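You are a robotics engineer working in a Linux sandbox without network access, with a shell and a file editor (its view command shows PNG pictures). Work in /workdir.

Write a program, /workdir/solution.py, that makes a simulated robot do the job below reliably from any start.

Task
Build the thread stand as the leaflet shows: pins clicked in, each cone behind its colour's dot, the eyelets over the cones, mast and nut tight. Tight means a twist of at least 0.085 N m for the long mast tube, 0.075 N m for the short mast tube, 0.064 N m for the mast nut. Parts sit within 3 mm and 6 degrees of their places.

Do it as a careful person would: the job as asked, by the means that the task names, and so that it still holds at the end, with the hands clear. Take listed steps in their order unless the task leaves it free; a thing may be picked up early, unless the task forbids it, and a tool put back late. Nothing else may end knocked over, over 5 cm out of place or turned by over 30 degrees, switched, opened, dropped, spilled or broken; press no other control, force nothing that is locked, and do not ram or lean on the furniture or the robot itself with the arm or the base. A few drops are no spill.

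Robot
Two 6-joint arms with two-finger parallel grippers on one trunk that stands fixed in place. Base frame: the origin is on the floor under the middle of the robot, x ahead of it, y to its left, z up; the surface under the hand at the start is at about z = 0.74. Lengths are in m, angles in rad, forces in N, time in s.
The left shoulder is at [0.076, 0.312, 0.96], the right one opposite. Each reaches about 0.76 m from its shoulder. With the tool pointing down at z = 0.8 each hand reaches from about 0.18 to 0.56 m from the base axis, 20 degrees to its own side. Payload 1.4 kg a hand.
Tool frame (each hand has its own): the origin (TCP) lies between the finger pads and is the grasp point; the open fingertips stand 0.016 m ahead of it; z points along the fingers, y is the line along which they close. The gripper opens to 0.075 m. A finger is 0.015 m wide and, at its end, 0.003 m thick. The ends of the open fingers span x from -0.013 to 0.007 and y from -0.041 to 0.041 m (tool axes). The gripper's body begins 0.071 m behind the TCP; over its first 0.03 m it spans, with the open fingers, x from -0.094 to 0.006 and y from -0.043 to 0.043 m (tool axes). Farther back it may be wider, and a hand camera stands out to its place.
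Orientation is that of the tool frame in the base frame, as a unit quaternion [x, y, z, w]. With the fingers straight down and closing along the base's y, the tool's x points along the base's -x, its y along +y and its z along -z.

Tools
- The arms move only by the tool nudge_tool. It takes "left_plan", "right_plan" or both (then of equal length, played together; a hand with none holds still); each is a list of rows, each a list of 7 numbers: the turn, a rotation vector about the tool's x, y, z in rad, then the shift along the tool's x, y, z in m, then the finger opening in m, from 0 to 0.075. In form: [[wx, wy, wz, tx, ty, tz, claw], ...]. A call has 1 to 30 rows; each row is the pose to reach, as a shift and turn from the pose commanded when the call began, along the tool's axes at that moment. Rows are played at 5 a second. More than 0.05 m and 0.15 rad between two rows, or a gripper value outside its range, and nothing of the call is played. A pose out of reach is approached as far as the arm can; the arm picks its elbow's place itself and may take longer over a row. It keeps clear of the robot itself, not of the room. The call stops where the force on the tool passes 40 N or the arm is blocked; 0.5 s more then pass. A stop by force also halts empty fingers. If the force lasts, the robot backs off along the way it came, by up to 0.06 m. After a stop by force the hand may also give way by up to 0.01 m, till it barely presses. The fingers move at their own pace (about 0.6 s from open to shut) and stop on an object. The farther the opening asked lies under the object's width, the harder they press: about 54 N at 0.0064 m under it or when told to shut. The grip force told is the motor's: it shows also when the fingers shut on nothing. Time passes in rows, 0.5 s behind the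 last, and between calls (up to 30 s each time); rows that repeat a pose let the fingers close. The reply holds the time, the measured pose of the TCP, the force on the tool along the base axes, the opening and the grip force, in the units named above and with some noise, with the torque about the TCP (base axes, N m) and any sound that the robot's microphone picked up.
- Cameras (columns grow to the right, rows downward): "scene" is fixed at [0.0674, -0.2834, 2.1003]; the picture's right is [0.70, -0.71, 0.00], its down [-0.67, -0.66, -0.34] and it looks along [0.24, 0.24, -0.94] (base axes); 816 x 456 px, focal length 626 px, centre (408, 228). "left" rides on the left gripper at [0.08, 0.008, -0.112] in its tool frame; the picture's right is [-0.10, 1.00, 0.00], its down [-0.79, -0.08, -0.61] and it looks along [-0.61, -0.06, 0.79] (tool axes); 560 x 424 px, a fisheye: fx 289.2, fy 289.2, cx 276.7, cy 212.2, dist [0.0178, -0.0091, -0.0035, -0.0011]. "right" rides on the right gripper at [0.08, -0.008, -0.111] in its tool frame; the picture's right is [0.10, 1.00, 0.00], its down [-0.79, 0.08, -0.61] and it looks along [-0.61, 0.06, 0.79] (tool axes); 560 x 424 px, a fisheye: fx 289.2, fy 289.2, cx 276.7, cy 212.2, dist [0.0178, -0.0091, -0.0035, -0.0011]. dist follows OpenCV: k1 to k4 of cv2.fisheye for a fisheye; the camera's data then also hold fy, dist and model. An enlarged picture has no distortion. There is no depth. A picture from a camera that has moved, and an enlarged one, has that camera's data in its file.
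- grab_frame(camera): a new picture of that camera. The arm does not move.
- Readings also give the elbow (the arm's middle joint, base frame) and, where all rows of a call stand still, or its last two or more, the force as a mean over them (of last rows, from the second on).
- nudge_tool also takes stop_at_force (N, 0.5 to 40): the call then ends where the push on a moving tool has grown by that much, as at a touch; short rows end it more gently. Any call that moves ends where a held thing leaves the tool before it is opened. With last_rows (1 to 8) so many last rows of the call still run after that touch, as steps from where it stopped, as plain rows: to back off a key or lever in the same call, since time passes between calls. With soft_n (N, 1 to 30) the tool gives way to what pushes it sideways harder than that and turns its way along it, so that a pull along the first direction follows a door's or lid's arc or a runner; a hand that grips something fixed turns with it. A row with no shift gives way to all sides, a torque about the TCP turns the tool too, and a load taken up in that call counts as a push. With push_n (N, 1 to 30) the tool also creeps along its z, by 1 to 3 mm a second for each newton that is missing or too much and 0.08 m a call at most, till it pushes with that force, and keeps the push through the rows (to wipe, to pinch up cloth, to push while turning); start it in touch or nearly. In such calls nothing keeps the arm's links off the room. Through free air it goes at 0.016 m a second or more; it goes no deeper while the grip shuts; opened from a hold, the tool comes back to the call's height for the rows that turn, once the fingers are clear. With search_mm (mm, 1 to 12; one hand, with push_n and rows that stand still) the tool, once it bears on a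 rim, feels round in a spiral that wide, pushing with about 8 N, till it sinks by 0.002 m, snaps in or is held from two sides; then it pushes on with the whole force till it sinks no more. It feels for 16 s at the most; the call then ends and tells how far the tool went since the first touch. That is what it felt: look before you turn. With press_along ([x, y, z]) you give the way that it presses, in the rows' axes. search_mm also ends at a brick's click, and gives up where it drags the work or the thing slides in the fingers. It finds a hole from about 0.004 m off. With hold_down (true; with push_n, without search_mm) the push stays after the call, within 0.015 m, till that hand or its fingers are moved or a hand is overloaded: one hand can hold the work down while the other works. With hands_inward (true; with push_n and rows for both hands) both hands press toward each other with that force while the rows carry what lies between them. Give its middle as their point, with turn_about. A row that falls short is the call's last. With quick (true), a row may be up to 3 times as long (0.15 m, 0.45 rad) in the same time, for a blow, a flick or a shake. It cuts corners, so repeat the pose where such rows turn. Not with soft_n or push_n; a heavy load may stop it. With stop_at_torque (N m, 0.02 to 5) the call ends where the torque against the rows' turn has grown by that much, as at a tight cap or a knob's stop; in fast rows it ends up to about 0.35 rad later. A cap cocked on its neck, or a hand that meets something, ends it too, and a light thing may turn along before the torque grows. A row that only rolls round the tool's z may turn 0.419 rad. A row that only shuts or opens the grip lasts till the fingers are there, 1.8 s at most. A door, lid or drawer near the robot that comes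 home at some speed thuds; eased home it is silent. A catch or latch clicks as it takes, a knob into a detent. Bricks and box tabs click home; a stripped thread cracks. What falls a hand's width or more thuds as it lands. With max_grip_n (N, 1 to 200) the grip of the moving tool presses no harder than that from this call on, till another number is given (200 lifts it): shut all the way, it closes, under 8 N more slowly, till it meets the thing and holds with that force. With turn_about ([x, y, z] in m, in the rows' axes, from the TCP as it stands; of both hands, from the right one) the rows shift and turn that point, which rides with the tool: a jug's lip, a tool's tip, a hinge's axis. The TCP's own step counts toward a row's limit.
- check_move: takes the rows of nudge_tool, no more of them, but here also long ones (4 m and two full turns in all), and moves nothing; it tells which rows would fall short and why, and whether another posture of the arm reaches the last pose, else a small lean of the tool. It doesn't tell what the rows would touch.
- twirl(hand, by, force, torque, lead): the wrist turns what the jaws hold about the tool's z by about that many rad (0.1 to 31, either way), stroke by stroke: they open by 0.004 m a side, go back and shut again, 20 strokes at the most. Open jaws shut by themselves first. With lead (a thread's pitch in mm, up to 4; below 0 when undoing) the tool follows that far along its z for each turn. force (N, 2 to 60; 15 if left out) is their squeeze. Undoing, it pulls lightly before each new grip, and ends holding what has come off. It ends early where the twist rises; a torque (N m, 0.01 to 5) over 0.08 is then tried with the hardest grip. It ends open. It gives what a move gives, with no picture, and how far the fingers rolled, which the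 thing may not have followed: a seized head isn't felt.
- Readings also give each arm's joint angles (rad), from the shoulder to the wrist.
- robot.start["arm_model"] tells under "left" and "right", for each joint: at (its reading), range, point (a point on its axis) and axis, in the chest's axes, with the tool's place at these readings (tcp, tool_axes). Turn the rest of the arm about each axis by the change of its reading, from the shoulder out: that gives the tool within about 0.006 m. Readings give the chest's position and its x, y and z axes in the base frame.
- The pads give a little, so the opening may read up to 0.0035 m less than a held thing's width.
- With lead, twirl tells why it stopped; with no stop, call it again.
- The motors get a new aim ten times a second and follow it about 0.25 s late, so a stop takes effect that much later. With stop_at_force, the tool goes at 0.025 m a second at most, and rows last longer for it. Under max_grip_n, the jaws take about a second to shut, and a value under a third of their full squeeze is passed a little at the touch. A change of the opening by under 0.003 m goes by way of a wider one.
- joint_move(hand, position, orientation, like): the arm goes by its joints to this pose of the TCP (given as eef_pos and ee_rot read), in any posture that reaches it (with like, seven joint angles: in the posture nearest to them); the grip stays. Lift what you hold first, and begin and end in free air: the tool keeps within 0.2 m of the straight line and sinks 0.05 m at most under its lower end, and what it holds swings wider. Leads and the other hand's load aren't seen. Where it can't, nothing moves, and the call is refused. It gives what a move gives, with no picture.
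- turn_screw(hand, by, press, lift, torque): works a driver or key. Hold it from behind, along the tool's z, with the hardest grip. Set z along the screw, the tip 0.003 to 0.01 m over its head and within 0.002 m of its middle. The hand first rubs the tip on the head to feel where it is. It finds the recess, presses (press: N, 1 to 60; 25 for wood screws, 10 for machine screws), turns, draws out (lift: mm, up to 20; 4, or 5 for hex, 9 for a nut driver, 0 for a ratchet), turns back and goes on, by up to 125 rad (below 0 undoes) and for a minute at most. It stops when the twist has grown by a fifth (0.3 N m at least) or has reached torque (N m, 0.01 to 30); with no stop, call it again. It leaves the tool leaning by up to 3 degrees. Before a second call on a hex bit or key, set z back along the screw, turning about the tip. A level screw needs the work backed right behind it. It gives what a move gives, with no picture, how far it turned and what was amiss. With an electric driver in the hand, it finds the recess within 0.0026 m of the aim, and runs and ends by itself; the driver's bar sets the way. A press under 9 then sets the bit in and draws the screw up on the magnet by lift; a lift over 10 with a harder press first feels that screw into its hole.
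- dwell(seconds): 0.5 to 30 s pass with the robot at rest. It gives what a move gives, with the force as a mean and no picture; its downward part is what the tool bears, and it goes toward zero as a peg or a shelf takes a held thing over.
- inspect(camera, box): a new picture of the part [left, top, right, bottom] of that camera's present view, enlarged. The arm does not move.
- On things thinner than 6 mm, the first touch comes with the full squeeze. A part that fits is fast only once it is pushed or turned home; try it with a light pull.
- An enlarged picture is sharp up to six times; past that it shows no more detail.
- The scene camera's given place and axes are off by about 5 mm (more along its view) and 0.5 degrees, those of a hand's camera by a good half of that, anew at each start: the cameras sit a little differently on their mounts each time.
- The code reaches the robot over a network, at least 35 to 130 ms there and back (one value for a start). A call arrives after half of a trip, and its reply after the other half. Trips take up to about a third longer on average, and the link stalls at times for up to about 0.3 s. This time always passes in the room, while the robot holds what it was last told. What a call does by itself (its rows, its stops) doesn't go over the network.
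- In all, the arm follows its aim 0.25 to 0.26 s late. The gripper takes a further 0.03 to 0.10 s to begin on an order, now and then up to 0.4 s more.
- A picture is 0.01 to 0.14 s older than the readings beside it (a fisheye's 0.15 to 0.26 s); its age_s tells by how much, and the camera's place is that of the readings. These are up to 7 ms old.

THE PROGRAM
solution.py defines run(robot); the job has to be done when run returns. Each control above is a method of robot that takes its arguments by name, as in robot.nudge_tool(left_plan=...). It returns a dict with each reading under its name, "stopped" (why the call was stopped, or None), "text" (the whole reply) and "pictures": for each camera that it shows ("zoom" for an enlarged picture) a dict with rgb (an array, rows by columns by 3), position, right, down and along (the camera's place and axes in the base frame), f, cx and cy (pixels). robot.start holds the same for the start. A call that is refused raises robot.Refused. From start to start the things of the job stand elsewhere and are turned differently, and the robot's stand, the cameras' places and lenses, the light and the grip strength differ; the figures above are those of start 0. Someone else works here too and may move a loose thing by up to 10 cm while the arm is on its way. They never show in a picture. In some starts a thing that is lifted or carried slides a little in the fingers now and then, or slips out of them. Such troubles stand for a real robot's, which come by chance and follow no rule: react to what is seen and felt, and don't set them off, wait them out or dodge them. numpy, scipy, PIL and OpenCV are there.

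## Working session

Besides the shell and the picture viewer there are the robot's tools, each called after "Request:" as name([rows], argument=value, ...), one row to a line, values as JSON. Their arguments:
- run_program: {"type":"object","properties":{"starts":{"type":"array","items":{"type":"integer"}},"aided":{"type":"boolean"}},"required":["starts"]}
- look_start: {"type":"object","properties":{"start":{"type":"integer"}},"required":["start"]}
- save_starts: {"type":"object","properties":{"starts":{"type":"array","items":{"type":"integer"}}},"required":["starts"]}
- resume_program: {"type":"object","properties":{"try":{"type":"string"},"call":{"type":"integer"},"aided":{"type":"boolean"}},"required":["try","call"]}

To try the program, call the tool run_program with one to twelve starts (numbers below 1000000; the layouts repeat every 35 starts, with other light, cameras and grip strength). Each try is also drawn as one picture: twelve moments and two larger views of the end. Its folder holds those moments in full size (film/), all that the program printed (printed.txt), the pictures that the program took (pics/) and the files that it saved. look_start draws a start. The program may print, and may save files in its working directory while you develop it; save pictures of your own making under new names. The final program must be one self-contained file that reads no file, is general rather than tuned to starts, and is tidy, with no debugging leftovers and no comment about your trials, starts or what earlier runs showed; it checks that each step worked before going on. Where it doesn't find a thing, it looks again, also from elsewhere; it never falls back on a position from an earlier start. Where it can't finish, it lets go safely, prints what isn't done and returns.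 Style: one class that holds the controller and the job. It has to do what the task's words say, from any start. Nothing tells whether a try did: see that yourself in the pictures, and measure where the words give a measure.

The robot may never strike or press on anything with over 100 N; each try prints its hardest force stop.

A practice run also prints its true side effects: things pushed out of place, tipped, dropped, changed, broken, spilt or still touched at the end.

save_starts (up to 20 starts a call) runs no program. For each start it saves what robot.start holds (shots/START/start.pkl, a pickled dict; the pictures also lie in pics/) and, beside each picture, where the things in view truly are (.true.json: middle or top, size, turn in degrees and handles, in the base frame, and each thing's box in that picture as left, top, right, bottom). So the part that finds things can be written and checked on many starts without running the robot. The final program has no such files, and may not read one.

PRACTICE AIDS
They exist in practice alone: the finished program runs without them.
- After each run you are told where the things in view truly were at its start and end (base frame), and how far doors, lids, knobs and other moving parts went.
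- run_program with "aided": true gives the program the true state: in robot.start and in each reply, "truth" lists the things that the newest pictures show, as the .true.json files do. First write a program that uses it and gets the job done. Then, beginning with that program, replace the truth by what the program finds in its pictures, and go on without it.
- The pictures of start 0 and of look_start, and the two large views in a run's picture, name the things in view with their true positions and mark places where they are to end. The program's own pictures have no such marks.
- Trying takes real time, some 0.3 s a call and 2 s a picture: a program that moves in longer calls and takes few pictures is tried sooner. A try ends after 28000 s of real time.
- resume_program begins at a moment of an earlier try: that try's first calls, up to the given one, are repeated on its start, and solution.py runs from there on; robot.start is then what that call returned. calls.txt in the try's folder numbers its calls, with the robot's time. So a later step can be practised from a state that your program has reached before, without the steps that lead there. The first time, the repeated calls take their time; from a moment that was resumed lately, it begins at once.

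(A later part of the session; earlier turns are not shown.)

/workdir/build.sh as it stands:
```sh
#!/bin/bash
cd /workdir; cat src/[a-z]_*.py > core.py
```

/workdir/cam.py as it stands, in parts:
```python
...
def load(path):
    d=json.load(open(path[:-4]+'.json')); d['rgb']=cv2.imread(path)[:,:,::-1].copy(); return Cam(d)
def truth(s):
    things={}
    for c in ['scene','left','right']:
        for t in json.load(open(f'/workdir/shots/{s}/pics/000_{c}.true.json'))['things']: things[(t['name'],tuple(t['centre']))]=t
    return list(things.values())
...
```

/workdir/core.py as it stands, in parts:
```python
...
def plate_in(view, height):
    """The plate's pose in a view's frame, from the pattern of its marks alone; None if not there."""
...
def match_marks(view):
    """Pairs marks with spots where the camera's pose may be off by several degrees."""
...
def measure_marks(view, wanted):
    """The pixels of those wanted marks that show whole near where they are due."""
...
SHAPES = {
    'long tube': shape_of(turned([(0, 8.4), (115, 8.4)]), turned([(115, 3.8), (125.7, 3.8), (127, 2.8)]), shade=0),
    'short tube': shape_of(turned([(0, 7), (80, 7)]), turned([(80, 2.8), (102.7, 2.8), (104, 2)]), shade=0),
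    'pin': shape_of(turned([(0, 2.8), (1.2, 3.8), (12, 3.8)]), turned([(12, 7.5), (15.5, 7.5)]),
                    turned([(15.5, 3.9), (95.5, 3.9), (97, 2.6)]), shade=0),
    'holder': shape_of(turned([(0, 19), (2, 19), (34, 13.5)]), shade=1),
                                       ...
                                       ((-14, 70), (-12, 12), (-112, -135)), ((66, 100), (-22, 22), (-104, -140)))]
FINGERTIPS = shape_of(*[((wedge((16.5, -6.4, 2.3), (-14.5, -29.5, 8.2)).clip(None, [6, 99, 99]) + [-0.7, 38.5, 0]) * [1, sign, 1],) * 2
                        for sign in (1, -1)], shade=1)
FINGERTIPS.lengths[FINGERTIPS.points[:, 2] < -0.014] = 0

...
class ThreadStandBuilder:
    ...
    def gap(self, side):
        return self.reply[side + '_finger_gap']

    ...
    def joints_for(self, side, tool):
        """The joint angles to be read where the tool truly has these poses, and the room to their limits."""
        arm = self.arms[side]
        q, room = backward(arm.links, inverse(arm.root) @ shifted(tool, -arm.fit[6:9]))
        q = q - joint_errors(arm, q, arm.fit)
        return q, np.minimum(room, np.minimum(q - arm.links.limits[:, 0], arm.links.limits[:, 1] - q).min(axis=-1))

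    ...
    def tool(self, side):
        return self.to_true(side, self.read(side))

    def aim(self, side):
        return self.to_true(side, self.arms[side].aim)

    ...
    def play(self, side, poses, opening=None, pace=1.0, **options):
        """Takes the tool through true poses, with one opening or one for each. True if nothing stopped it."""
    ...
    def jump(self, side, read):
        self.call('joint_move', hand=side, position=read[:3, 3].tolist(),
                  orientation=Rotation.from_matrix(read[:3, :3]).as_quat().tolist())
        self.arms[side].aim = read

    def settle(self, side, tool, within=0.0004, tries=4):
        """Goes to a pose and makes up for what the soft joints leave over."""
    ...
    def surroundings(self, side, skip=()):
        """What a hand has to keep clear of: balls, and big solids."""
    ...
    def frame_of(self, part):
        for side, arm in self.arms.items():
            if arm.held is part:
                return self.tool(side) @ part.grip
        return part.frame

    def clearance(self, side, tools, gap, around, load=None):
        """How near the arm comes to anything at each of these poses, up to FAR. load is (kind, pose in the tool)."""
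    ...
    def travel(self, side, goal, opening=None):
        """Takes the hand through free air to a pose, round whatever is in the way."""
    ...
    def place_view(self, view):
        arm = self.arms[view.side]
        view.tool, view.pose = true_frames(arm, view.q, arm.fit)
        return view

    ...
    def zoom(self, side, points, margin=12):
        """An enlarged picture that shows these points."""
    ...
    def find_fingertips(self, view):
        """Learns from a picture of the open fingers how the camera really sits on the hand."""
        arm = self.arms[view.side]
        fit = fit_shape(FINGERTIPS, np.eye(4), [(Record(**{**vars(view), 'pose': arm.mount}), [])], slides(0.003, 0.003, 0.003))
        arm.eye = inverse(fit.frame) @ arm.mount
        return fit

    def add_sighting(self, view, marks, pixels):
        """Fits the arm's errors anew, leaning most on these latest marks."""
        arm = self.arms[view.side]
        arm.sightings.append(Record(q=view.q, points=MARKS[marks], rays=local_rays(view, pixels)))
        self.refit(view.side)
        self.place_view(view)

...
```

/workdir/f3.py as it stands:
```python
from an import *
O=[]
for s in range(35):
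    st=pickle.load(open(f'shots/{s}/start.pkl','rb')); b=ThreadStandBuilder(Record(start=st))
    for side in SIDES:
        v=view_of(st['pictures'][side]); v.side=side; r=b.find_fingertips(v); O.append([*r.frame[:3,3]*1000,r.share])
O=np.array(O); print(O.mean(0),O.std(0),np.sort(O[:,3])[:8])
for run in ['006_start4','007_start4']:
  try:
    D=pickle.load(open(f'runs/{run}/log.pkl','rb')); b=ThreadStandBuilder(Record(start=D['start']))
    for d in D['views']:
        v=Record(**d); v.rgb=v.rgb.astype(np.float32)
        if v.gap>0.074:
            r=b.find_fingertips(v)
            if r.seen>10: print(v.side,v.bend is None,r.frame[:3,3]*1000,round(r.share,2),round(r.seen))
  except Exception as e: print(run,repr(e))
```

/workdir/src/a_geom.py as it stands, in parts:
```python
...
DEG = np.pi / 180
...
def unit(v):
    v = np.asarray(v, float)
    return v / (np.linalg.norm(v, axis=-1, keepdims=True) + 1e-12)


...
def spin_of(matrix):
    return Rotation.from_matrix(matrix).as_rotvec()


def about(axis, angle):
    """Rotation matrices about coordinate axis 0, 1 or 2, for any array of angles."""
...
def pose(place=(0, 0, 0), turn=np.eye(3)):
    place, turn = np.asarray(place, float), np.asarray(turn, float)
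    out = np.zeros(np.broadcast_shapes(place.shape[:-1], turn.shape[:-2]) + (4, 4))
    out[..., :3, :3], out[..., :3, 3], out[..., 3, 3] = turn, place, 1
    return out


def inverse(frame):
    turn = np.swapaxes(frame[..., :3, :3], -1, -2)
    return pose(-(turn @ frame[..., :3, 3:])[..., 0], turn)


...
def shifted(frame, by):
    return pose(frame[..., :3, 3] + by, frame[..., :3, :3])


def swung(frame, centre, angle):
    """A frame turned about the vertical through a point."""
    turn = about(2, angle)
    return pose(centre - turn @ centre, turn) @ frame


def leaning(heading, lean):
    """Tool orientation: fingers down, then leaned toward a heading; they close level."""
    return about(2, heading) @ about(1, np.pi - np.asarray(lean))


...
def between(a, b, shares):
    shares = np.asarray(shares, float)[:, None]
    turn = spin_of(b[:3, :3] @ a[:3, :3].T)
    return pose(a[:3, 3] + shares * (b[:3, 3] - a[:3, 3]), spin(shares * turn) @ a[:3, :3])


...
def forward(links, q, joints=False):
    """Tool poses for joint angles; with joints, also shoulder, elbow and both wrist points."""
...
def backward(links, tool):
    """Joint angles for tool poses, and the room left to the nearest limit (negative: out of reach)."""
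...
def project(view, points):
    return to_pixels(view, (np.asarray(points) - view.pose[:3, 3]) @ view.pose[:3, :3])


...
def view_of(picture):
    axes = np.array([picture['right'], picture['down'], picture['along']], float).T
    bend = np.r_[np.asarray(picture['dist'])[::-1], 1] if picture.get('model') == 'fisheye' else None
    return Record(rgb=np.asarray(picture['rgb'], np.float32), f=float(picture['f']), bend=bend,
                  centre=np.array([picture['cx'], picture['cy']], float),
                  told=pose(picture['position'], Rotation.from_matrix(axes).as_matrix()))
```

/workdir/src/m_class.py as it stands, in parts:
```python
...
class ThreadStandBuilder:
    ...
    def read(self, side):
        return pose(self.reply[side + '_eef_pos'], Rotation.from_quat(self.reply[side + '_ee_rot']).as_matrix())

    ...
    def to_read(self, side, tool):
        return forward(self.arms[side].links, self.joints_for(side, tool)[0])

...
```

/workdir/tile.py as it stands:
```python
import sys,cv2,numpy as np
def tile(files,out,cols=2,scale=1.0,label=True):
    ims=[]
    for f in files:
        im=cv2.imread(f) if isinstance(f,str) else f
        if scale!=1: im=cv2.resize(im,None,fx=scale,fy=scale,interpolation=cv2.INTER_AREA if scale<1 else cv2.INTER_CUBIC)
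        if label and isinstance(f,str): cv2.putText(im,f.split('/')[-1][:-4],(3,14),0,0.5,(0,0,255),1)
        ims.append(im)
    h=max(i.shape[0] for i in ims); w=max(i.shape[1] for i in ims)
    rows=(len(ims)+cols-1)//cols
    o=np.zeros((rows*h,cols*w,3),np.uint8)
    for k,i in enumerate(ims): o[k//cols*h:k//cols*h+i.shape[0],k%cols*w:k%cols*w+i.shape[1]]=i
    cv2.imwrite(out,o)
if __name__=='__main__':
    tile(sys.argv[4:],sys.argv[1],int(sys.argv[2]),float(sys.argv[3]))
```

```bash
cd /workdir; sed -i "s/centre=np.array(\[picture\['cx'\], picture\['cy'\]\], float),/centre=np.array([picture['cx'], picture['cy']], float) - 0.5,/" src/a_geom.py
sed -i "s/wedge((16.5, -6.4, 2.3), (-14.5, -29.5, 8.2)).clip(None, \[6, 99, 99\]) + \[-0.7, 38.5, 0\]/wedge((17, -6.4, 2.3), (-14, -29.5, 8.2)).clip(None, [6, 99, 99]) + [-1, 38.5, 0]/; s/FINGERTIPS.points\[:, 2\] < -0.014\]/FINGERTIPS.points[:, 2] < -0.0135]/" src/c_shapes.py
./build.sh; python f3.py | head -1
cat > dev.py <<'E'
import pickle,time,sys,traceback
import numpy as np
from core import *
np.set_printoptions(precision=4,suppress=True,linewidth=200)
KIND={'cone holder':'holder','overlock cone':'cone','thread guide arm':'arm','spool pin':'pin','long mast tube':'long tube','short mast tube':'short tube','mast nut':'nut'}
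def mm(v): return np.round(np.asarray(v)*1000,1)
def true_frame(t,O):
    k=KIND[t['name']]; S=SHAPES[k]
    if 'foot_top_z' in t and False: pass
    c=np.array(t['centre'])-O
    return pose(c-[0,0,S.height/2])
def logged(cls):
    class Dev(cls):
        def __init__(s,robot,resume=None):
            s.log=[]; s.shots=[]; s.calls=0; s.truth=[]
            if resume:
                s.__dict__.update(pickle.load(open('/workdir/runs/'+resume+'.pkl','rb'))); s.robot=robot
                if 'left_eef_pos' in robot.start: s.reply=robot.start
            else: super().__init__(robot); s.start0={k:v for k,v in robot.start.items()}
        def call(s,name,**a):
            r=super().call(name,**a); s.calls+=1; s.log.append((name,a,{k:v for k,v in r.items() if k!='pictures'}))
            if r.get('truth'): s.truth=r['truth']
            return r
        def take(s,side,box=None):
            v=super().take(side,box); v.n=s.calls; v.truth=s.truth; s.shots.append(v); return v
        def checkpoint(s,name):
            pickle.dump({k:v for k,v in s.__dict__.items() if k not in('robot','log','shots')},open(name+'.pkl','wb')); print('CHECKPOINT',name,'call',s.calls,'t',s.reply['t'])
        def dump(s):
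            out=[]
            for v in s.shots:
                d=dict(v.__dict__); d['rgb']=d['rgb'].astype(np.uint8); out.append(d)
            pickle.dump(dict(start=s.start0,log=s.log,views=out,parts=s.parts,arms={k:{a:b for a,b in v.__dict__.items() if a!='lens'} for k,v in s.arms.items()}),open('log.pkl','wb'))
    return Dev
E
cat > exp.py <<'E'
from dev import *
import json
def gaze(b,side,cam,target):
    d=unit(np.array(target)-cam); dep=np.arcsin(-d[2]); lean=np.pi/2-dep-18*DEG
    R=leaning(np.arctan2(d[1],d[0]),lean)
    return pose(np.array(cam)-R@b.arms[side].mount[:3,3],R)
def calibrate(b,start):
    for side,sg in (('left',1),('right',-1)): b.jump(side,pose([0.28,0.42*sg,0.99],leaning(0.3*sg,0.2)))
    for side,sg in (('left',1),('right',-1)):
        b.jump(side,pose([0.34,0.08*sg,0.99],leaning(-0.3*sg,0.15)))
        v=b.take(side); b.find_fingertips(v); v.pose=v.told; P=plate_in(v,0.769)
        b.arms[side].root=inverse(P); b.place_view(v); b.add_sighting(v,*match_marks(v))
        for cam in [(-0.14,0.0,0.2),(-0.05,0.2,0.25),(-0.22,-0.1,0.2),(-0.16,0.2,0.2)]:
            T=gaze(b,side,np.array(cam)*[1,sg,1],[0,0,0])
            if b.joints_for(side,T)[1]<0.02: print('skip',cam); continue
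            b.play(side,[T,T]); v=b.take(side); i,p=match_marks(v)
            if i: b.add_sighting(v,i,p)
        print(side,np.degrees(b.arms[side].fit[:6]),mm(b.arms[side].fit[6:12]),mm(b.arms[side].eye[:3,3]-b.arms[side].mount[:3,3]))
        b.jump(side,pose([0.28,0.42*sg,0.99],leaning(0.3*sg,0.2)))
    import os; os.chdir('/workdir') if False else None
    import cam
    T=cam.truth(start); lt=[t for t in T if t['name']=='long mast tube'][0]
    b.O=np.array([lt['centre'][0]-0.045,lt['centre'][1]+0.18,0.769])
    b.parts=[Record(kind=KIND[t['name']],frame=true_frame(t,b.O)) for t in T if t['name'] in KIND]
def tr(b,kind,near=None):
    c=[t for t in b.truth if KIND.get(t['name'])==kind]
    if not c: return None
    t=min(c,key=lambda t:np.linalg.norm(np.array(t['centre'])-b.O-near)) if near is not None else c[0]
    return mm(np.array(t['centre'])-b.O-[0,0,SHAPES[kind].height/2]),t['yaw'],t['tilt']
def st(b,side,tag=''):
    r=b.reply; print(tag,'t',r['t'],'tool',mm(b.tool(side)[:3,3]),'aim',mm(b.aim(side)[:3,3]),'F',r[side+'_force'],'T',r[side+'_wrist_torque'],'gap',mm(b.gap(side)),r[side+'_finger_force'],r['stopped'] or '')
def extra(b):
    print('   >>',' | '.join(l for l in b.reply['text'].split('\n') if not l.startswith(('left_','right_','chest','t:')))[:500])
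def part(b,kind,near=(0,0,0)): return min([p for p in b.parts if p.kind==kind],key=lambda p:np.linalg.norm(p.frame[:3,3]-near))
def pick(b,side,p,h,hd,ln,op,lift=0.03,grip=200,deep=0.0):
    G=p.frame@pose([0,0,h],leaning(hd*DEG,ln*DEG))@pose([0,0,-deep])
    pre=G@pose([0,0,-0.05])
    print('clear',mm(b.clearance(side,between(pre,G,[0,.5,1]),op,b.surroundings(side,[p]))),b.joints_for(side,G)[1])
    b.travel(side,pre,op); b.take(side); b.settle(side,G); st(b,side,'at grasp')
    A=b.aim(side); b.play(side,[A]*3,0.0,max_grip_n=grip); st(b,side,'shut'); extra(b)
    p.grip=inverse(b.tool(side))@p.frame; b.arms[side].held=p
    b.play(side,between(A,shifted(A,[0,0,lift]),[.1,.3,.6,1,1])); st(b,side,'lifted'); extra(b); b.take(side)
    F=b.frame_of(p); print('model',mm(F[:3,3]),'truth',tr(b,p.kind,F[:3,3]))
E
cat > solution.py <<'E'
import sys; sys.path.insert(0,'/workdir')
from exp import *
def run(robot):
    b=logged(ThreadStandBuilder)(robot)
    try:
        calibrate(b,0); b.checkpoint('cal')
        s='right'; p=part(b,'long tube')
        pick(b,s,p,0.100,10,40,0.04,lift=0.04)
        print(b.truth[:2])
        goal=pose([0.045,0,0.016],about(2,60*DEG))
        T=goal@inverse(p.grip); b.travel(s,shifted(T,[0,0,0.015])); b.settle(s,T); st(b,s,'hover')
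        b.take(s); print(tr(b,'long tube')); b.zoom(s,[[0.045,0,0],[0.045,0,0.025]],25)
        b.checkpoint('hover')
    finally: b.dump()
E
```

```text
[-0.061 -0.413 -0.055  0.907] [2.232 1.926 2.794 0.033] [0.781 0.821 0.831 0.836 0.851 0.853 0.854 0.863]
```

Request:
run_program(starts=[0], aided=true)

```text
start 0: the program ran to its end; ended at 43 s after 36 calls; force stops 0; side effects: stand mast is still touched; picture: runs/008_start0/film.png
truly, at the start (base frame, m): cone holder middle [0.46, 0.198, 0.768], turned -91.0 degrees; cone holder middle [0.464, 0.285, 0.757], turned -86.0 degrees; cone holder middle [0.606, -0.004, 0.768], turned -175.0 degrees; cone holder middle [0.298, -0.061, 0.763], turned -134.0 degrees; overlock cone middle [0.465, -0.336, 0.801], turned -63.0 degrees; overlock cone middle [0.365, -0.26, 0.801], turned -90.0 degrees; overlock cone middle [0.372, -0.337, 0.801], turned -99.0 degrees; overlock cone middle [0.45, -0.26, 0.801], turned -90.0 degrees; thread guide arm middle [0.387, -0.08, 0.766], turned -90.0 degrees; spool pin middle [0.51, 0.1, 0.801], turned -90.0 degrees; spool pin middle [0.51, 0.148, 0.801], turned -90.0 degrees; spool pin middle [0.56, 0.124, 0.801], turned -90.0 degrees; spool pin middle [0.56, 0.172, 0.801], turned -90.0 degrees; long mast tube middle [0.55, -0.26, 0.814], turned -90.0 degrees; short mast tube middle [0.55, -0.33, 0.803], turned -90.0 degrees; mast nut middle [0.58, 0.2, 0.758], turned -90.0 degrees
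truly, at the end (base frame, m): cone holder middle [0.46, 0.198, 0.768], turned -91.0 degrees; cone holder middle [0.464, 0.285, 0.757], turned -86.0 degrees; cone holder middle [0.606, -0.004, 0.768], turned -175.0 degrees; cone holder middle [0.298, -0.061, 0.763], turned -134.0 degrees; overlock cone middle [0.465, -0.336, 0.801], turned -63.0 degrees; overlock cone middle [0.365, -0.26, 0.801], turned -90.0 degrees; overlock cone middle [0.372, -0.337, 0.801], turned -99.0 degrees; overlock cone middle [0.45, -0.26, 0.801], turned -90.0 degrees; thread guide arm middle [0.387, -0.08, 0.766], turned -90.0 degrees; spool pin middle [0.51, 0.1, 0.801], turned -90.0 degrees; spool pin middle [0.51, 0.148, 0.801], turned -90.0 degrees; spool pin middle [0.56, 0.124, 0.801], turned -90.0 degrees; spool pin middle [0.56, 0.172, 0.801], turned -90.0 degrees; long mast tube middle [0.551, -0.082, 0.848], turned -31.0 degrees; short mast tube middle [0.55, -0.33, 0.803], turned -90.0 degrees; mast nut middle [0.58, 0.2, 0.758], turned -90.0 degrees
skip (-0.14, 0.0, 0.2)
skip (-0.22, -0.1, 0.2)
left [ 3.2709 -0.4465  0.4091  0.4025 -1.8927  2.5037] [-12.7 -33.5   6.   -0.2   0.   -0.1] [ 3.5 -2.7  0.5]
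right [ 3.2544 -0.1848  0.2626  0.32    0.1078  2.9231] [ 13.3 -18.7  -2.3  -0.1   0.1   0.1] [-1.2 -1.1  0.8]
CHECKPOINT cal call 20 t 25.9
clear [30.  30.  28.6] 0.9578658965765305
at grasp t 32.7 tool [  45.4 -180.    81.8] aim [  45.7 -180.1   81.7] F [-1.6, -0.2, 0.3] T [-0.03, -0.02, 0.02] gap 40.0 0.0 
shut t 34.1 tool [  45.4 -180.    81.9] aim [  45.7 -180.1   81.7] F [0.7, 0.0, 1.7] T [-0.02, 0.01, -0.02] gap 15.9 53.8 
   >> right joints allow a turn about the tool's z of: [2.269, -1.92]
lifted t 35.8 tool [  44.  -180.1  118.3] aim [  45.7 -180.1  121.7] F [1.5, 0.0, -2.6] T [-0.01, -0.06, 0.02] gap 15.9 54.3 
   >> right joints allow a turn about the tool's z of: [2.269, -1.92]
model [  42.7 -180.1   17.9] truth (array([  43. , -180. ,   17.5]), -90.0, 1)
[{'name': 'cone holder', 'centre': [0.46, 0.198, 0.768], 'size': [0.038, 0.038, 0.034], 'yaw': -91.0, 'tilt': 0, 'foot_top_z': [0.751, 0.785]}, {'name': 'cone holder', 'centre': [0.464, 0.285, 0.757], 'size': [0.038, 0.038, 0.034], 'yaw': -86.0, 'tilt': 0, 'foot_top_z': [0.74, 0.774]}]
hover t 42.9 tool [ 45.6   0.6 116.5] aim [ 45.5   1.9 117.5] F [1.2, -0.1, -0.1] T [-0.01, 0.0, -0.04] gap 15.9 54.7 
(array([46. , -2. , 15.5]), -31.0, 0)
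CHECKPOINT hover call 36 t 42.9
```

```bash
cd /workdir; ls runs/008_start0/pics/*.png | tail -4; cat runs/008_start0/calls.txt | cut -c1-110 | tail -18; python tile.py /tmp/t1.png 3 1 $(ls runs/008_start0/pics/*.png | tail -3)
```

```text
runs/008_start0/pics/026_right.png
runs/008_start0/pics/035_right.png
runs/008_start0/pics/042_right.png
runs/008_start0/pics/043_zoom.png
19 24.4 s grab_frame
20 25.9 s joint_move
21 28.2 s nudge_tool
22 28.3 s grab_frame
23 29.6 s nudge_tool
24 30.6 s nudge_tool
25 31.7 s nudge_tool
26 32.7 s nudge_tool
27 34.1 s nudge_tool
28 35.8 s nudge_tool
29 35.9 s grab_frame
30 38.8 s nudge_tool
31 39.8 s nudge_tool
32 40.9 s nudge_tool
33 41.9 s nudge_tool
34 42.9 s nudge_tool
35 43.1 s grab_frame
36 43.2 s inspect
```

View /tmp/t1.png

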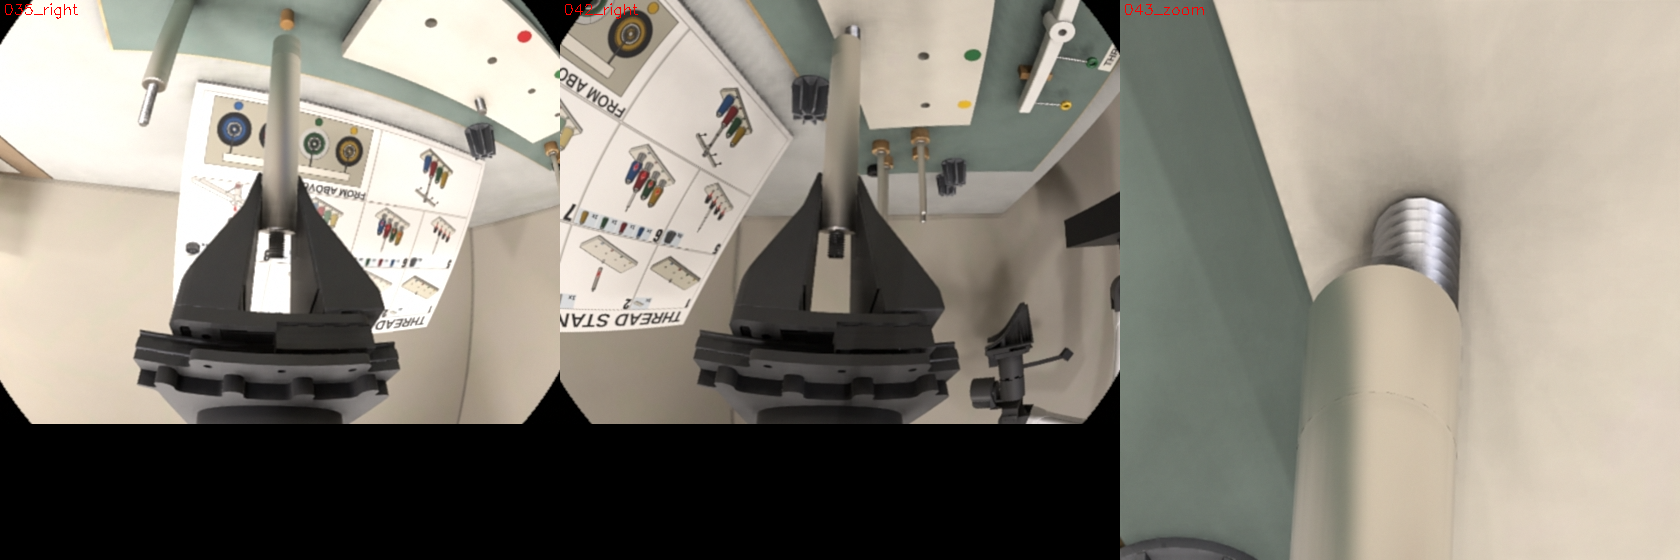

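```bash
cd /workdir; cat >> exp.py <<'E'
def down_in_tool(b,s): return (b.aim(s)[:3,:3].T@-UP).tolist()
def search(b,s,push,mm_,n=3):
    arm=b.arms[s]
    r=b.call('nudge_tool',**{s+'_plan':[[0,0,0,0,0,0,arm.opening]]*n},push_n=push,search_mm=mm_,press_along=down_in_tool(b,s))
    arm.aim=b.read(s); st(b,s,'search'); extra(b)
E
cat > solution.py <<'E'
import sys; sys.path.insert(0,'/workdir')
from exp import *
def run(robot):
    b=logged(ThreadStandBuilder)(robot,'008_start0/hover')
    try:
        s='right'; p=part(b,'long tube')
        search(b,s,8,5); b.take(s); print(tr(b,'long tube'),mm(b.frame_of(p)[:3,3])); b.zoom(s,[[0.045,0,0],[0.045,0,0.025]],25)
        b.checkpoint('on')
        C=np.array([0.045,0,0])
        for k in range(5):
            A=b.aim(s); C=A[:3,3].copy() if k==0 else C
            b.play(s,[swung(A,C,-a*DEG) for a in np.linspace(8,90,12)],push_n=4,press_along=down_in_tool(b,s)); st(b,s,'turned'); extra(b)
            b.arms[s].aim=b.to_read(s,shifted(b.aim(s),[0,0,b.tool(s)[2,3]-b.aim(s)[2,3]]))
            b.take(s); print('   truth',tr(b,'long tube'))
            A=b.aim(s); b.play(s,[A]*3,0.028); st(b,s,'open')
            b.play(s,[swung(A,C,a*DEG) for a in np.linspace(8,90,12)]); b.take(s); print('   truth',tr(b,'long tube'))
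            b.play(s,[b.aim(s)]*2,0.0,max_grip_n=15); st(b,s,'shut')
        b.zoom(s,[[0.045,0,0],[0.045,0,0.025]],25)
        b.checkpoint('five')
    finally: b.dump()
E
```

```text
(no output)
```

Request:
resume_program(try="008_start0", call=36, aided=true)

```text
start 0: the program ran to its end; ended at 109 s after 34 calls; force stops 0; side effects: stand mast is still touched; picture: runs/009_start0/film.png
truly, at the start (base frame, m): cone holder middle [0.46, 0.198, 0.768], turned -91.0 degrees; cone holder middle [0.464, 0.285, 0.757], turned -86.0 degrees; cone holder middle [0.606, -0.004, 0.768], turned -175.0 degrees; cone holder middle [0.298, -0.061, 0.763], turned -134.0 degrees; overlock cone middle [0.465, -0.336, 0.801], turned -63.0 degrees; overlock cone middle [0.365, -0.26, 0.801], turned -90.0 degrees; overlock cone middle [0.372, -0.337, 0.801], turned -99.0 degrees; overlock cone middle [0.45, -0.26, 0.801], turned -90.0 degrees; thread guide arm middle [0.387, -0.08, 0.766], turned -90.0 degrees; spool pin middle [0.51, 0.1, 0.801], turned -90.0 degrees; spool pin middle [0.51, 0.148, 0.801], turned -90.0 degrees; spool pin middle [0.56, 0.124, 0.801], turned -90.0 degrees; spool pin middle [0.56, 0.172, 0.801], turned -90.0 degrees; long mast tube middle [0.55, -0.26, 0.814], turned -90.0 degrees; short mast tube middle [0.55, -0.33, 0.803], turned -90.0 degrees; mast nut middle [0.58, 0.2, 0.758], turned -90.0 degrees
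truly, at the end (base frame, m): cone holder middle [0.46, 0.198, 0.768], turned -90.0 degrees; cone holder middle [0.464, 0.285, 0.757], turned -86.0 degrees; cone holder middle [0.606, -0.004, 0.768], turned -175.0 degrees; cone holder middle [0.298, -0.061, 0.763], turned -134.0 degrees; overlock cone middle [0.465, -0.336, 0.801], turned -63.0 degrees; overlock cone middle [0.365, -0.26, 0.801], turned -90.0 degrees; overlock cone middle [0.372, -0.337, 0.801], turned -99.0 degrees; overlock cone middle [0.45, -0.26, 0.801], turned -90.0 degrees; thread guide arm middle [0.387, -0.08, 0.766], turned -90.0 degrees; spool pin middle [0.51, 0.1, 0.801], turned -90.0 degrees; spool pin middle [0.51, 0.148, 0.801], turned -90.0 degrees; spool pin middle [0.56, 0.124, 0.801], turned -90.0 degrees; spool pin middle [0.56, 0.172, 0.801], turned -90.0 degrees; long mast tube middle [0.549, -0.08, 0.835], turned -119.0 degrees; short mast tube middle [0.55, -0.33, 0.803], turned -90.0 degrees; mast nut middle [0.58, 0.2, 0.758], turned -90.0 degrees
2.9] F [-5.6, -4.4, 4.6] T [0.51, -0.26, 0.03] gap 15.7 53.8 
   >> right joints allow a turn about the tool's z of: [1.222, -2.793]
   truth (array([45. ,  0. ,  4.5]), -118.0, 0)
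open t 65.1 tool [ 43.2   2.1 101.2] aim [ 45.    6.1 104.4] F [-0.3, -1.0, 1.3] T [-0.02, -0.01, -0.03] gap 27.9 0.0 
   truth (array([44. ,  0. ,  4.5]), -118.0, 0)
shut t 70.1 tool [44.6  1.2 98.8] aim [ 45.    6.1 104.4] F [-2.1, -0.4, -0.4] T [0.02, -0.07, -0.02] gap 16.4 14.7 
turned t 73.4 tool [44.3  1.3 97.3] aim [ 45.    6.1 104.4] F [-4.0, -3.9, 4.1] T [0.27, -0.16, 0.04] gap 16.4 15.1 
   >> right joints allow a turn about the tool's z of: [1.396, -2.793]
   truth (array([44. ,  0. ,  4.5]), 152.0, 0)
open t 75.0 tool [41.7  1.3 91.7] aim [45.   6.1 97.3] F [1.3, 0.4, -0.4] T [0.0, 0.01, 0.02] gap 28.3 0.0 
   truth (array([44. ,  0. ,  4.5]), 152.0, 0)
shut t 80.0 tool [43.7  1.5 92.7] aim [45.   6.1 97.3] F [1.7, 0.5, 0.5] T [-0.03, 0.06, 0.01] gap 16.4 14.1 
turned t 83.1 tool [43.3  2.  91.5] aim [45.   6.1 97.3] F [-4.7, -2.5, 4.4] T [0.24, -0.13, 0.07] gap 16.5 14.6 
   >> right joints allow a turn about the tool's z of: [1.396, -2.793]
   truth (array([44. ,  0. ,  3.5]), 62.0, 0)
open t 84.8 tool [42.   0.7 88.4] aim [45.   6.1 91.5] F [-0.6, -0.1, 0.2] T [0.0, 0.0, -0.01] gap 28.6 0.1 
   truth (array([44. ,  0. ,  3.5]), 62.0, 0)
shut t 89.8 tool [43.9  0.8 86.5] aim [45.   6.1 91.5] F [2.9, 0.5, 0.3] T [-0.05, 0.02, 0.03] gap 16.1 12.5 
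turned t 92.8 tool [43.2  2.1 85. ] aim [45.   6.1 91.5] F [-4.5, -3.7, 4.3] T [0.21, -0.02, 0.01] gap 16.2 13.4 
   >> right joints allow a turn about the tool's z of: [1.396, -2.793]
   truth (array([44. ,  0. ,  3.5]), -29.0, 0)
open t 94.4 tool [42.1  0.8 82. ] aim [45.   6.1 85. ] F [-2.0, -1.1, 0.1] T [-0.04, -0.01, -0.03] gap 28.2 0.2 
   truth (array([44. ,  0. ,  3.5]), -29.0, 0)
shut t 99.4 tool [43.5  1.2 81.1] aim [45.   6.1 85. ] F [3.0, 1.0, 1.6] T [-0.05, 0.05, 0.02] gap 16.4 12.9 
turned t 102.5 tool [42.8  2.6 80.2] aim [45.   6.1 85. ] F [-1.1, 0.1, 4.9] T [0.22, 0.04, 0.07] gap 16.5 14.4 
   >> right joints allow a turn about the tool's z of: [1.396, -2.793]
   truth (array([44. ,  0. ,  2.5]), -119.0, 0)
open t 104.0 tool [42.2  1.1 78. ] aim [45.   6.1 80.2] F [-0.4, -0.5, 0.5] T [-0.04, 0.04, -0.01] gap 28.6 0.1 
   truth (array([44. ,  0. ,  2.5]), -119.0, 0)
shut t 109.2 tool [43.5  2.2 75.1] aim [45.   6.1 80.2] F [0.5, 0.1, 0.6] T [0.01, -0.03, -0.02] gap 16.3 13.2 
CHECKPOINT five call 70 t 109.2
```

```bash
cd /workdir; head -8 runs/009_start0/printed.txt; python tile.py /tmp/t1.png 3 0.8 $(ls runs/009_start0/pics/*zoom.png) $(ls runs/009_start0/pics/*right.png | tail -1)
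```

```text
search t 60.2 tool [ 45.    6.1 112.9] aim [ 45.    6.1 112.9] F [-4.1, -2.0, 8.1] T [-0.16, 0.12, 0.01] gap 15.8 54.0 
   >> right joints allow a turn about the tool's z of: [2.967, -1.222] | the right tool went since the first touch: [0.0002, 0.0055, 0.0]
(array([45. ,  1. , 14.5]), -31.0, 4) [47.1  7.4 12.5]
CHECKPOINT on call 39 t 60.2
turned t 63.5 tool [ 44.6   1.9 104.4] aim [ 45.    6.1 112.9] F [-5.6, -4.4, 4.6] T [0.51, -0.26, 0.03] gap 15.7 53.8 
   >> right joints allow a turn about the tool's z of: [1.222, -2.793]
   truth (array([45. ,  0. ,  4.5]), -118.0, 0)
open t 65.1 tool [ 43.2   2.1 101.2] aim [ 45.    6.1 104.4] F [-0.3, -1.0, 1.3] T [-0.02, -0.01, -0.03] gap 27.9 0.0 
```

View /tmp/t1.png

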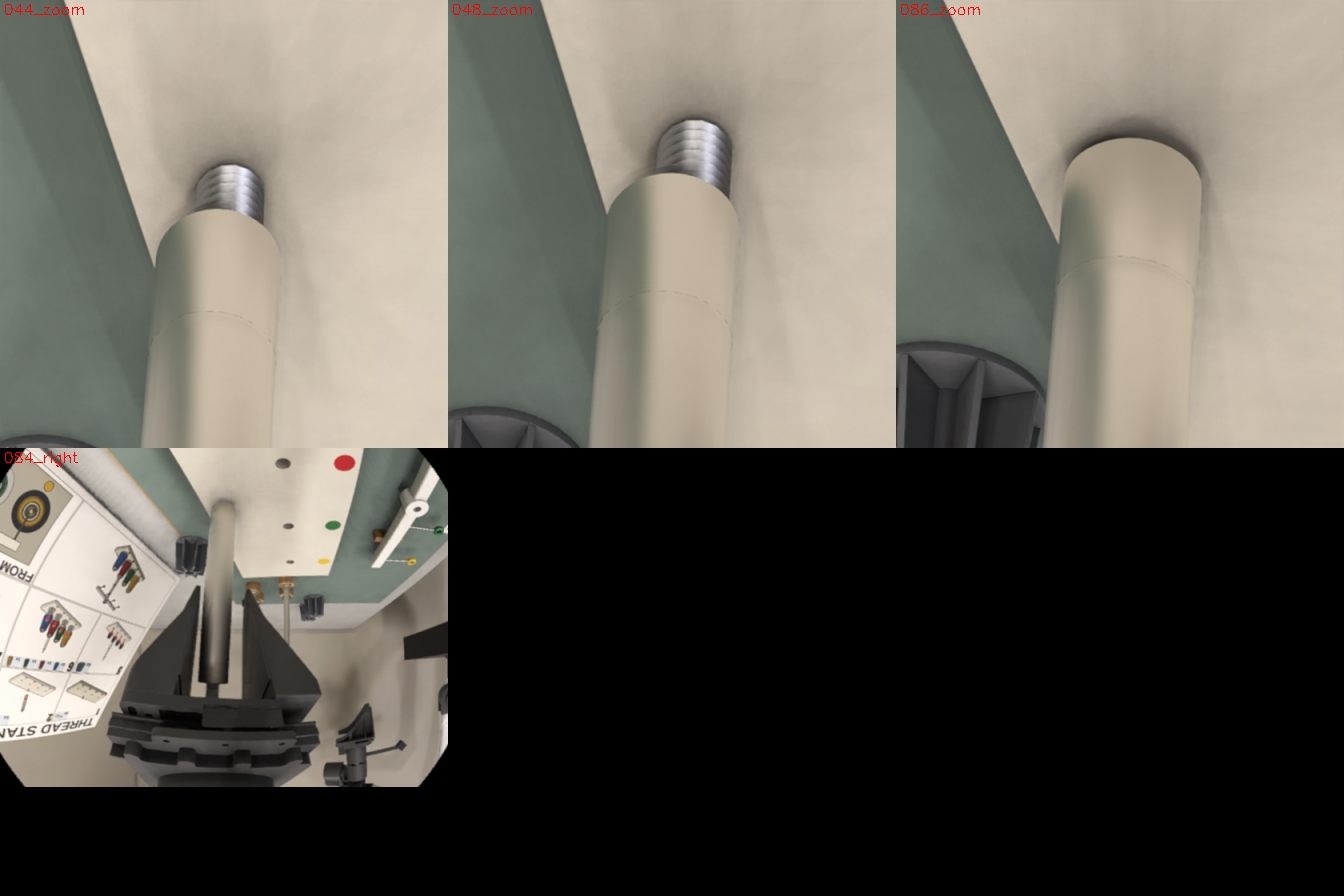

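```bash
cd /workdir; cat >> exp.py <<'E'
def stroke(b,s,C,z,h0,h1,lean,grip,op,look=True,kind='long tube'):
    T=lambda h:pose([C[0],C[1],z],leaning(h*DEG,lean*DEG))
    n=int(abs(h1-h0)/8)+1
    b.play(s,[T(h0)]*2,0.0,max_grip_n=grip); g=b.reply[s+'_finger_force']
    b.play(s,[T(h) for h in np.linspace(h0,h1,n+1)[1:]]); st(b,s,'grip %.0f turned'%g)
    if 'sound' in b.reply['text'] or 'crack' in b.reply['text']: extra(b)
    ts=[]
    for _ in range(2): b.play(s,[T(h1)]); ts.append(b.reply[s+'_wrist_torque'][2])
    if look: b.take(s); print('   Tz',ts,'truth',tr(b,kind))
    b.play(s,[T(h1)]*2+[T(h) for h in np.linspace(h1,h0,n+1)[1:]],op)
E
cat > solution.py <<'E'
import sys; sys.path.insert(0,'/workdir')
from exp import *
def run(robot):
    b=logged(ThreadStandBuilder)(robot,'009_start0/five')
    try:
        s='right'; p=part(b,'long tube'); b.arms[s].held=None; p.frame=pose([0.045,0,0.002])
        T=pose([0.045,0.002,0.095],leaning(70*DEG,40*DEG))
        b.play(s,[b.aim(s)]*2+[T,T],0.03)
        v=b.take(s); i,px=measure_marks(v,range(8)); print(i,np.abs(project(v,MARKS[i])-px).max()); b.add_sighting(v,i,px); st(b,s)
        for g in (10,10,10,10,10,10,15,15,25,25,40,200,200):
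            stroke(b,s,[0.045,0],0.095,70,-30,40,g,0.028)
        b.zoom(s,[[0.045,0,0],[0.045,0,0.025]],25)
    finally: b.dump()
E
```

```text
(no output)
```

Request:
resume_program(try="009_start0", call=70, aided=true)

```text
start 0: the program ran to its end; ended at 248 s after 81 calls; force stops 0; side effects: none; picture: runs/010_start0/film.png
truly, at the start (base frame, m): cone holder middle [0.46, 0.198, 0.768], turned -91.0 degrees; cone holder middle [0.464, 0.285, 0.757], turned -86.0 degrees; cone holder middle [0.606, -0.004, 0.768], turned -175.0 degrees; cone holder middle [0.298, -0.061, 0.763], turned -134.0 degrees; overlock cone middle [0.465, -0.336, 0.801], turned -63.0 degrees; overlock cone middle [0.365, -0.26, 0.801], turned -90.0 degrees; overlock cone middle [0.372, -0.337, 0.801], turned -99.0 degrees; overlock cone middle [0.45, -0.26, 0.801], turned -90.0 degrees; thread guide arm middle [0.387, -0.08, 0.766], turned -90.0 degrees; spool pin middle [0.51, 0.1, 0.801], turned -90.0 degrees; spool pin middle [0.51, 0.148, 0.801], turned -90.0 degrees; spool pin middle [0.56, 0.124, 0.801], turned -90.0 degrees; spool pin middle [0.56, 0.172, 0.801], turned -90.0 degrees; long mast tube middle [0.55, -0.26, 0.814], turned -90.0 degrees; short mast tube middle [0.55, -0.33, 0.803], turned -90.0 degrees; mast nut middle [0.58, 0.2, 0.758], turned -90.0 degrees
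truly, at the end (base frame, m): cone holder middle [0.46, 0.198, 0.768], turned -91.0 degrees; cone holder middle [0.464, 0.285, 0.757], turned -86.0 degrees; cone holder middle [0.606, -0.004, 0.768], turned -175.0 degrees; cone holder middle [0.298, -0.061, 0.763], turned -134.0 degrees; overlock cone middle [0.465, -0.336, 0.801], turned -63.0 degrees; overlock cone middle [0.365, -0.26, 0.801], turned -90.0 degrees; overlock cone middle [0.372, -0.337, 0.801], turned -99.0 degrees; overlock cone middle [0.45, -0.26, 0.801], turned -90.0 degrees; thread guide arm middle [0.387, -0.08, 0.766], turned -90.0 degrees; spool pin middle [0.51, 0.1, 0.801], turned -90.0 degrees; spool pin middle [0.51, 0.148, 0.801], turned -90.0 degrees; spool pin middle [0.56, 0.124, 0.801], turned -90.0 degrees; spool pin middle [0.56, 0.172, 0.801], turned -90.0 degrees; long mast tube middle [0.55, -0.08, 0.833], turned -85.0 degrees; short mast tube middle [0.55, -0.33, 0.803], turned -90.0 degrees; mast nut middle [0.58, 0.2, 0.758], turned -90.0 degrees
] 2.6293717451670204
 t 110.2 tool [40.9 -2.7 91.9] aim [43.8  1.9 95.3] F [-1.6, 0.0, -0.6] T [-0.03, -0.01, -0.01] gap 30.2 0.1 
grip 7 turned t 114.9 tool [40.7  0.6 91.9] aim [45.  0. 95.] F [-4.3, -2.1, 0.0] T [0.12, -0.05, 0.04] gap 16.7 7.0 
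   Tz [0.05, 0.03] truth (array([44. ,  0. ,  2.5]), 142.0, 0)
grip 11 turned t 125.6 tool [40.   1.2 91.3] aim [45.  0. 95.] F [-4.4, -1.9, -0.7] T [0.17, -0.04, 0.05] gap 16.5 10.6 
   Tz [0.02, 0.02] truth (array([44. ,  0. ,  2.5]), 46.0, 0)
grip 13 turned t 136.3 tool [39.8  1.2 91.7] aim [45.  0. 95.] F [-4.9, -1.3, 0.5] T [0.17, -0.12, 0.08] gap 16.5 13.0 
   Tz [-0.01, -0.01] truth (array([44. ,  0. ,  1.5]), -53.0, 0)
grip 6 turned t 147.0 tool [40.2  1.1 91.8] aim [45.  0. 95.] F [-3.8, -2.0, -0.6] T [0.14, -0.12, 0.07] gap 16.3 10.1 
   Tz [0.02, 0.04] truth (array([44. ,  0. ,  1.5]), -152.0, 0)
grip 13 turned t 157.9 tool [40.6  1.3 91.1] aim [45.  0. 95.] F [-4.4, -2.1, 0.1] T [0.19, -0.07, 0.1] gap 16.4 12.8 
   Tz [0.0, 0.0] truth (array([44. ,  0. ,  0.5]), 111.0, 0)
grip 13 turned t 168.6 tool [40.9  0.8 92.3] aim [45.  0. 95.] F [-3.6, -0.7, -0.7] T [-0.02, 0.07, 0.01] gap 16.3 13.7 
   Tz [0.02, 0.06] truth (array([44. ,  0. ,  0.5]), 10.0, 0)
grip 13 turned t 179.4 tool [39.9  1.5 91.4] aim [45.  0. 95.] F [-0.6, 0.1, -0.2] T [0.12, 0.02, 0.13] gap 16.5 13.8 
   Tz [0.06, 0.09] truth (array([44. ,  0. ,  0.5]), -77.0, 0)
grip 14 turned t 189.9 tool [41.3  1.1 92. ] aim [45.  0. 95.] F [-4.5, -2.5, -0.3] T [0.17, -0.07, 0.09] gap 16.7 14.4 
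   Tz [0.09, 0.1] truth (array([44. ,  0. ,  0.5]), -85.0, 0)
grip 26 turned t 200.5 tool [40.3  1.3 92.6] aim [45.  0. 95.] F [-2.4, -1.8, 0.1] T [0.23, 0.03, 0.19] gap 16.2 26.7 
   Tz [0.14, 0.14] truth (array([44. ,  0. ,  0.5]), -85.0, 0)
grip 27 turned t 211.5 tool [40.4  1.6 92.1] aim [45.  0. 95.] F [-5.0, -2.5, 0.7] T [0.3, 0.03, 0.25] gap 16.3 26.0 
   Tz [0.17, 0.14] truth (array([45. ,  0. ,  0.5]), -85.0, 0)
grip 32 turned t 222.4 tool [42.4  0.8 93.6] aim [45.  0. 95.] F [-3.9, -3.2, 1.2] T [0.29, -0.07, 0.27] gap 16.1 31.6 
   Tz [0.16, 0.1] truth (array([45. ,  0. ,  0.5]), -85.0, 0)
grip 54 turned t 232.3 tool [40.7  2.5 93.3] aim [45.  0. 95.] F [-3.2, -2.9, -0.5] T [0.37, 0.01, 0.4] gap 16.0 54.1 
   Tz [0.27, 0.28] truth (array([45. ,  0. ,  0.5]), -85.0, 0)
grip 54 turned t 242.4 tool [44.   1.  93.8] aim [45.  0. 95.] F [-2.1, -2.6, 0.4] T [0.1, 0.01, 0.26] gap 16.1 53.8 
   Tz [0.23, 0.26] truth (array([45. ,  0. ,  0.5]), -85.0, 0)
```

```bash
cd /workdir; head -16 runs/010_start0/printed.txt
```

```text
[0, 1, 4, 5] 2.6293717451670204
 t 110.2 tool [40.9 -2.7 91.9] aim [43.8  1.9 95.3] F [-1.6, 0.0, -0.6] T [-0.03, -0.01, -0.01] gap 30.2 0.1 
grip 7 turned t 114.9 tool [40.7  0.6 91.9] aim [45.  0. 95.] F [-4.3, -2.1, 0.0] T [0.12, -0.05, 0.04] gap 16.7 7.0 
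   Tz [0.05, 0.03] truth (array([44. ,  0. ,  2.5]), 142.0, 0)
grip 11 turned t 125.6 tool [40.   1.2 91.3] aim [45.  0. 95.] F [-4.4, -1.9, -0.7] T [0.17, -0.04, 0.05] gap 16.5 10.6 
   Tz [0.02, 0.02] truth (array([44. ,  0. ,  2.5]), 46.0, 0)
grip 13 turned t 136.3 tool [39.8  1.2 91.7] aim [45.  0. 95.] F [-4.9, -1.3, 0.5] T [0.17, -0.12, 0.08] gap 16.5 13.0 
   Tz [-0.01, -0.01] truth (array([44. ,  0. ,  1.5]), -53.0, 0)
grip 6 turned t 147.0 tool [40.2  1.1 91.8] aim [45.  0. 95.] F [-3.8, -2.0, -0.6] T [0.14, -0.12, 0.07] gap 16.3 10.1 
   Tz [0.02, 0.04] truth (array([44. ,  0. ,  1.5]), -152.0, 0)
grip 13 turned t 157.9 tool [40.6  1.3 91.1] aim [45.  0. 95.] F [-4.4, -2.1, 0.1] T [0.19, -0.07, 0.1] gap 16.4 12.8 
   Tz [0.0, 0.0] truth (array([44. ,  0. ,  0.5]), 111.0, 0)
grip 13 turned t 168.6 tool [40.9  0.8 92.3] aim [45.  0. 95.] F [-3.6, -0.7, -0.7] T [-0.02, 0.07, 0.01] gap 16.3 13.7 
   Tz [0.02, 0.06] truth (array([44. ,  0. ,  0.5]), 10.0, 0)
grip 13 turned t 179.4 tool [39.9  1.5 91.4] aim [45.  0. 95.] F [-0.6, 0.1, -0.2] T [0.12, 0.02, 0.13] gap 16.5 13.8 
   Tz [0.06, 0.09] truth (array([44. ,  0. ,  0.5]), -77.0, 0)
```

```bash
cd /workdir
cat > solution.py <<'E'
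import sys; sys.path.insert(0,'/workdir')
from exp import *
def run(robot):
    b=logged(ThreadStandBuilder)(robot); out=[]
    try:
        rng=np.random.default_rng(0)
        for P,hd,ln in (([0.50,0.15,0.98],-20,50),([0.36,0.12,0.95],-50,35)):
            T={'left':pose(P,leaning(hd*DEG,ln*DEG)),'right':pose(np.array(P)*[1,-1,1],leaning(-hd*DEG,ln*DEG))}
            for s in SIDES: b.jump(s,T[s])
            q0={s:backward(b.arms[s].links,T[s])[0] for s in SIDES}
            tri=np.r_[np.arange(0,7),np.arange(6,-7,-1),np.arange(-6,1)]
            seq=[np.ones(6)*k*np.array([.003,.003,.003,.005,.005,.005]) for k in tri]+[rng.normal(0,1,6)*[.005,.005,.005,.008,.008,.008] for k in range(20)]
            for dq in seq:
                plans={}
                for s in SIDES:
                    a=b.arms[s]; G=forward(a.links,q0[s]+dq); d=inverse(a.aim)@G; a.aim=G
                    plans[s+'_plan']=[[*spin_of(d[:3,:3]),*d[:3,3],0.075]]*2
                r=b.call('nudge_tool',**plans)
                out.append({s:(q0[s]+dq,backward(b.arms[s].links,b.read(s))[0],r[s+'_joint angles'],r[s+'_force'],r[s+'_wrist_torque']) for s in SIDES})
        print(r['text'])
        print(r['left_eef_pos'],r['left_ee_rot'])
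    finally: pickle.dump(out,open('out.pkl','wb'))
E
```

```text
(no output)
```

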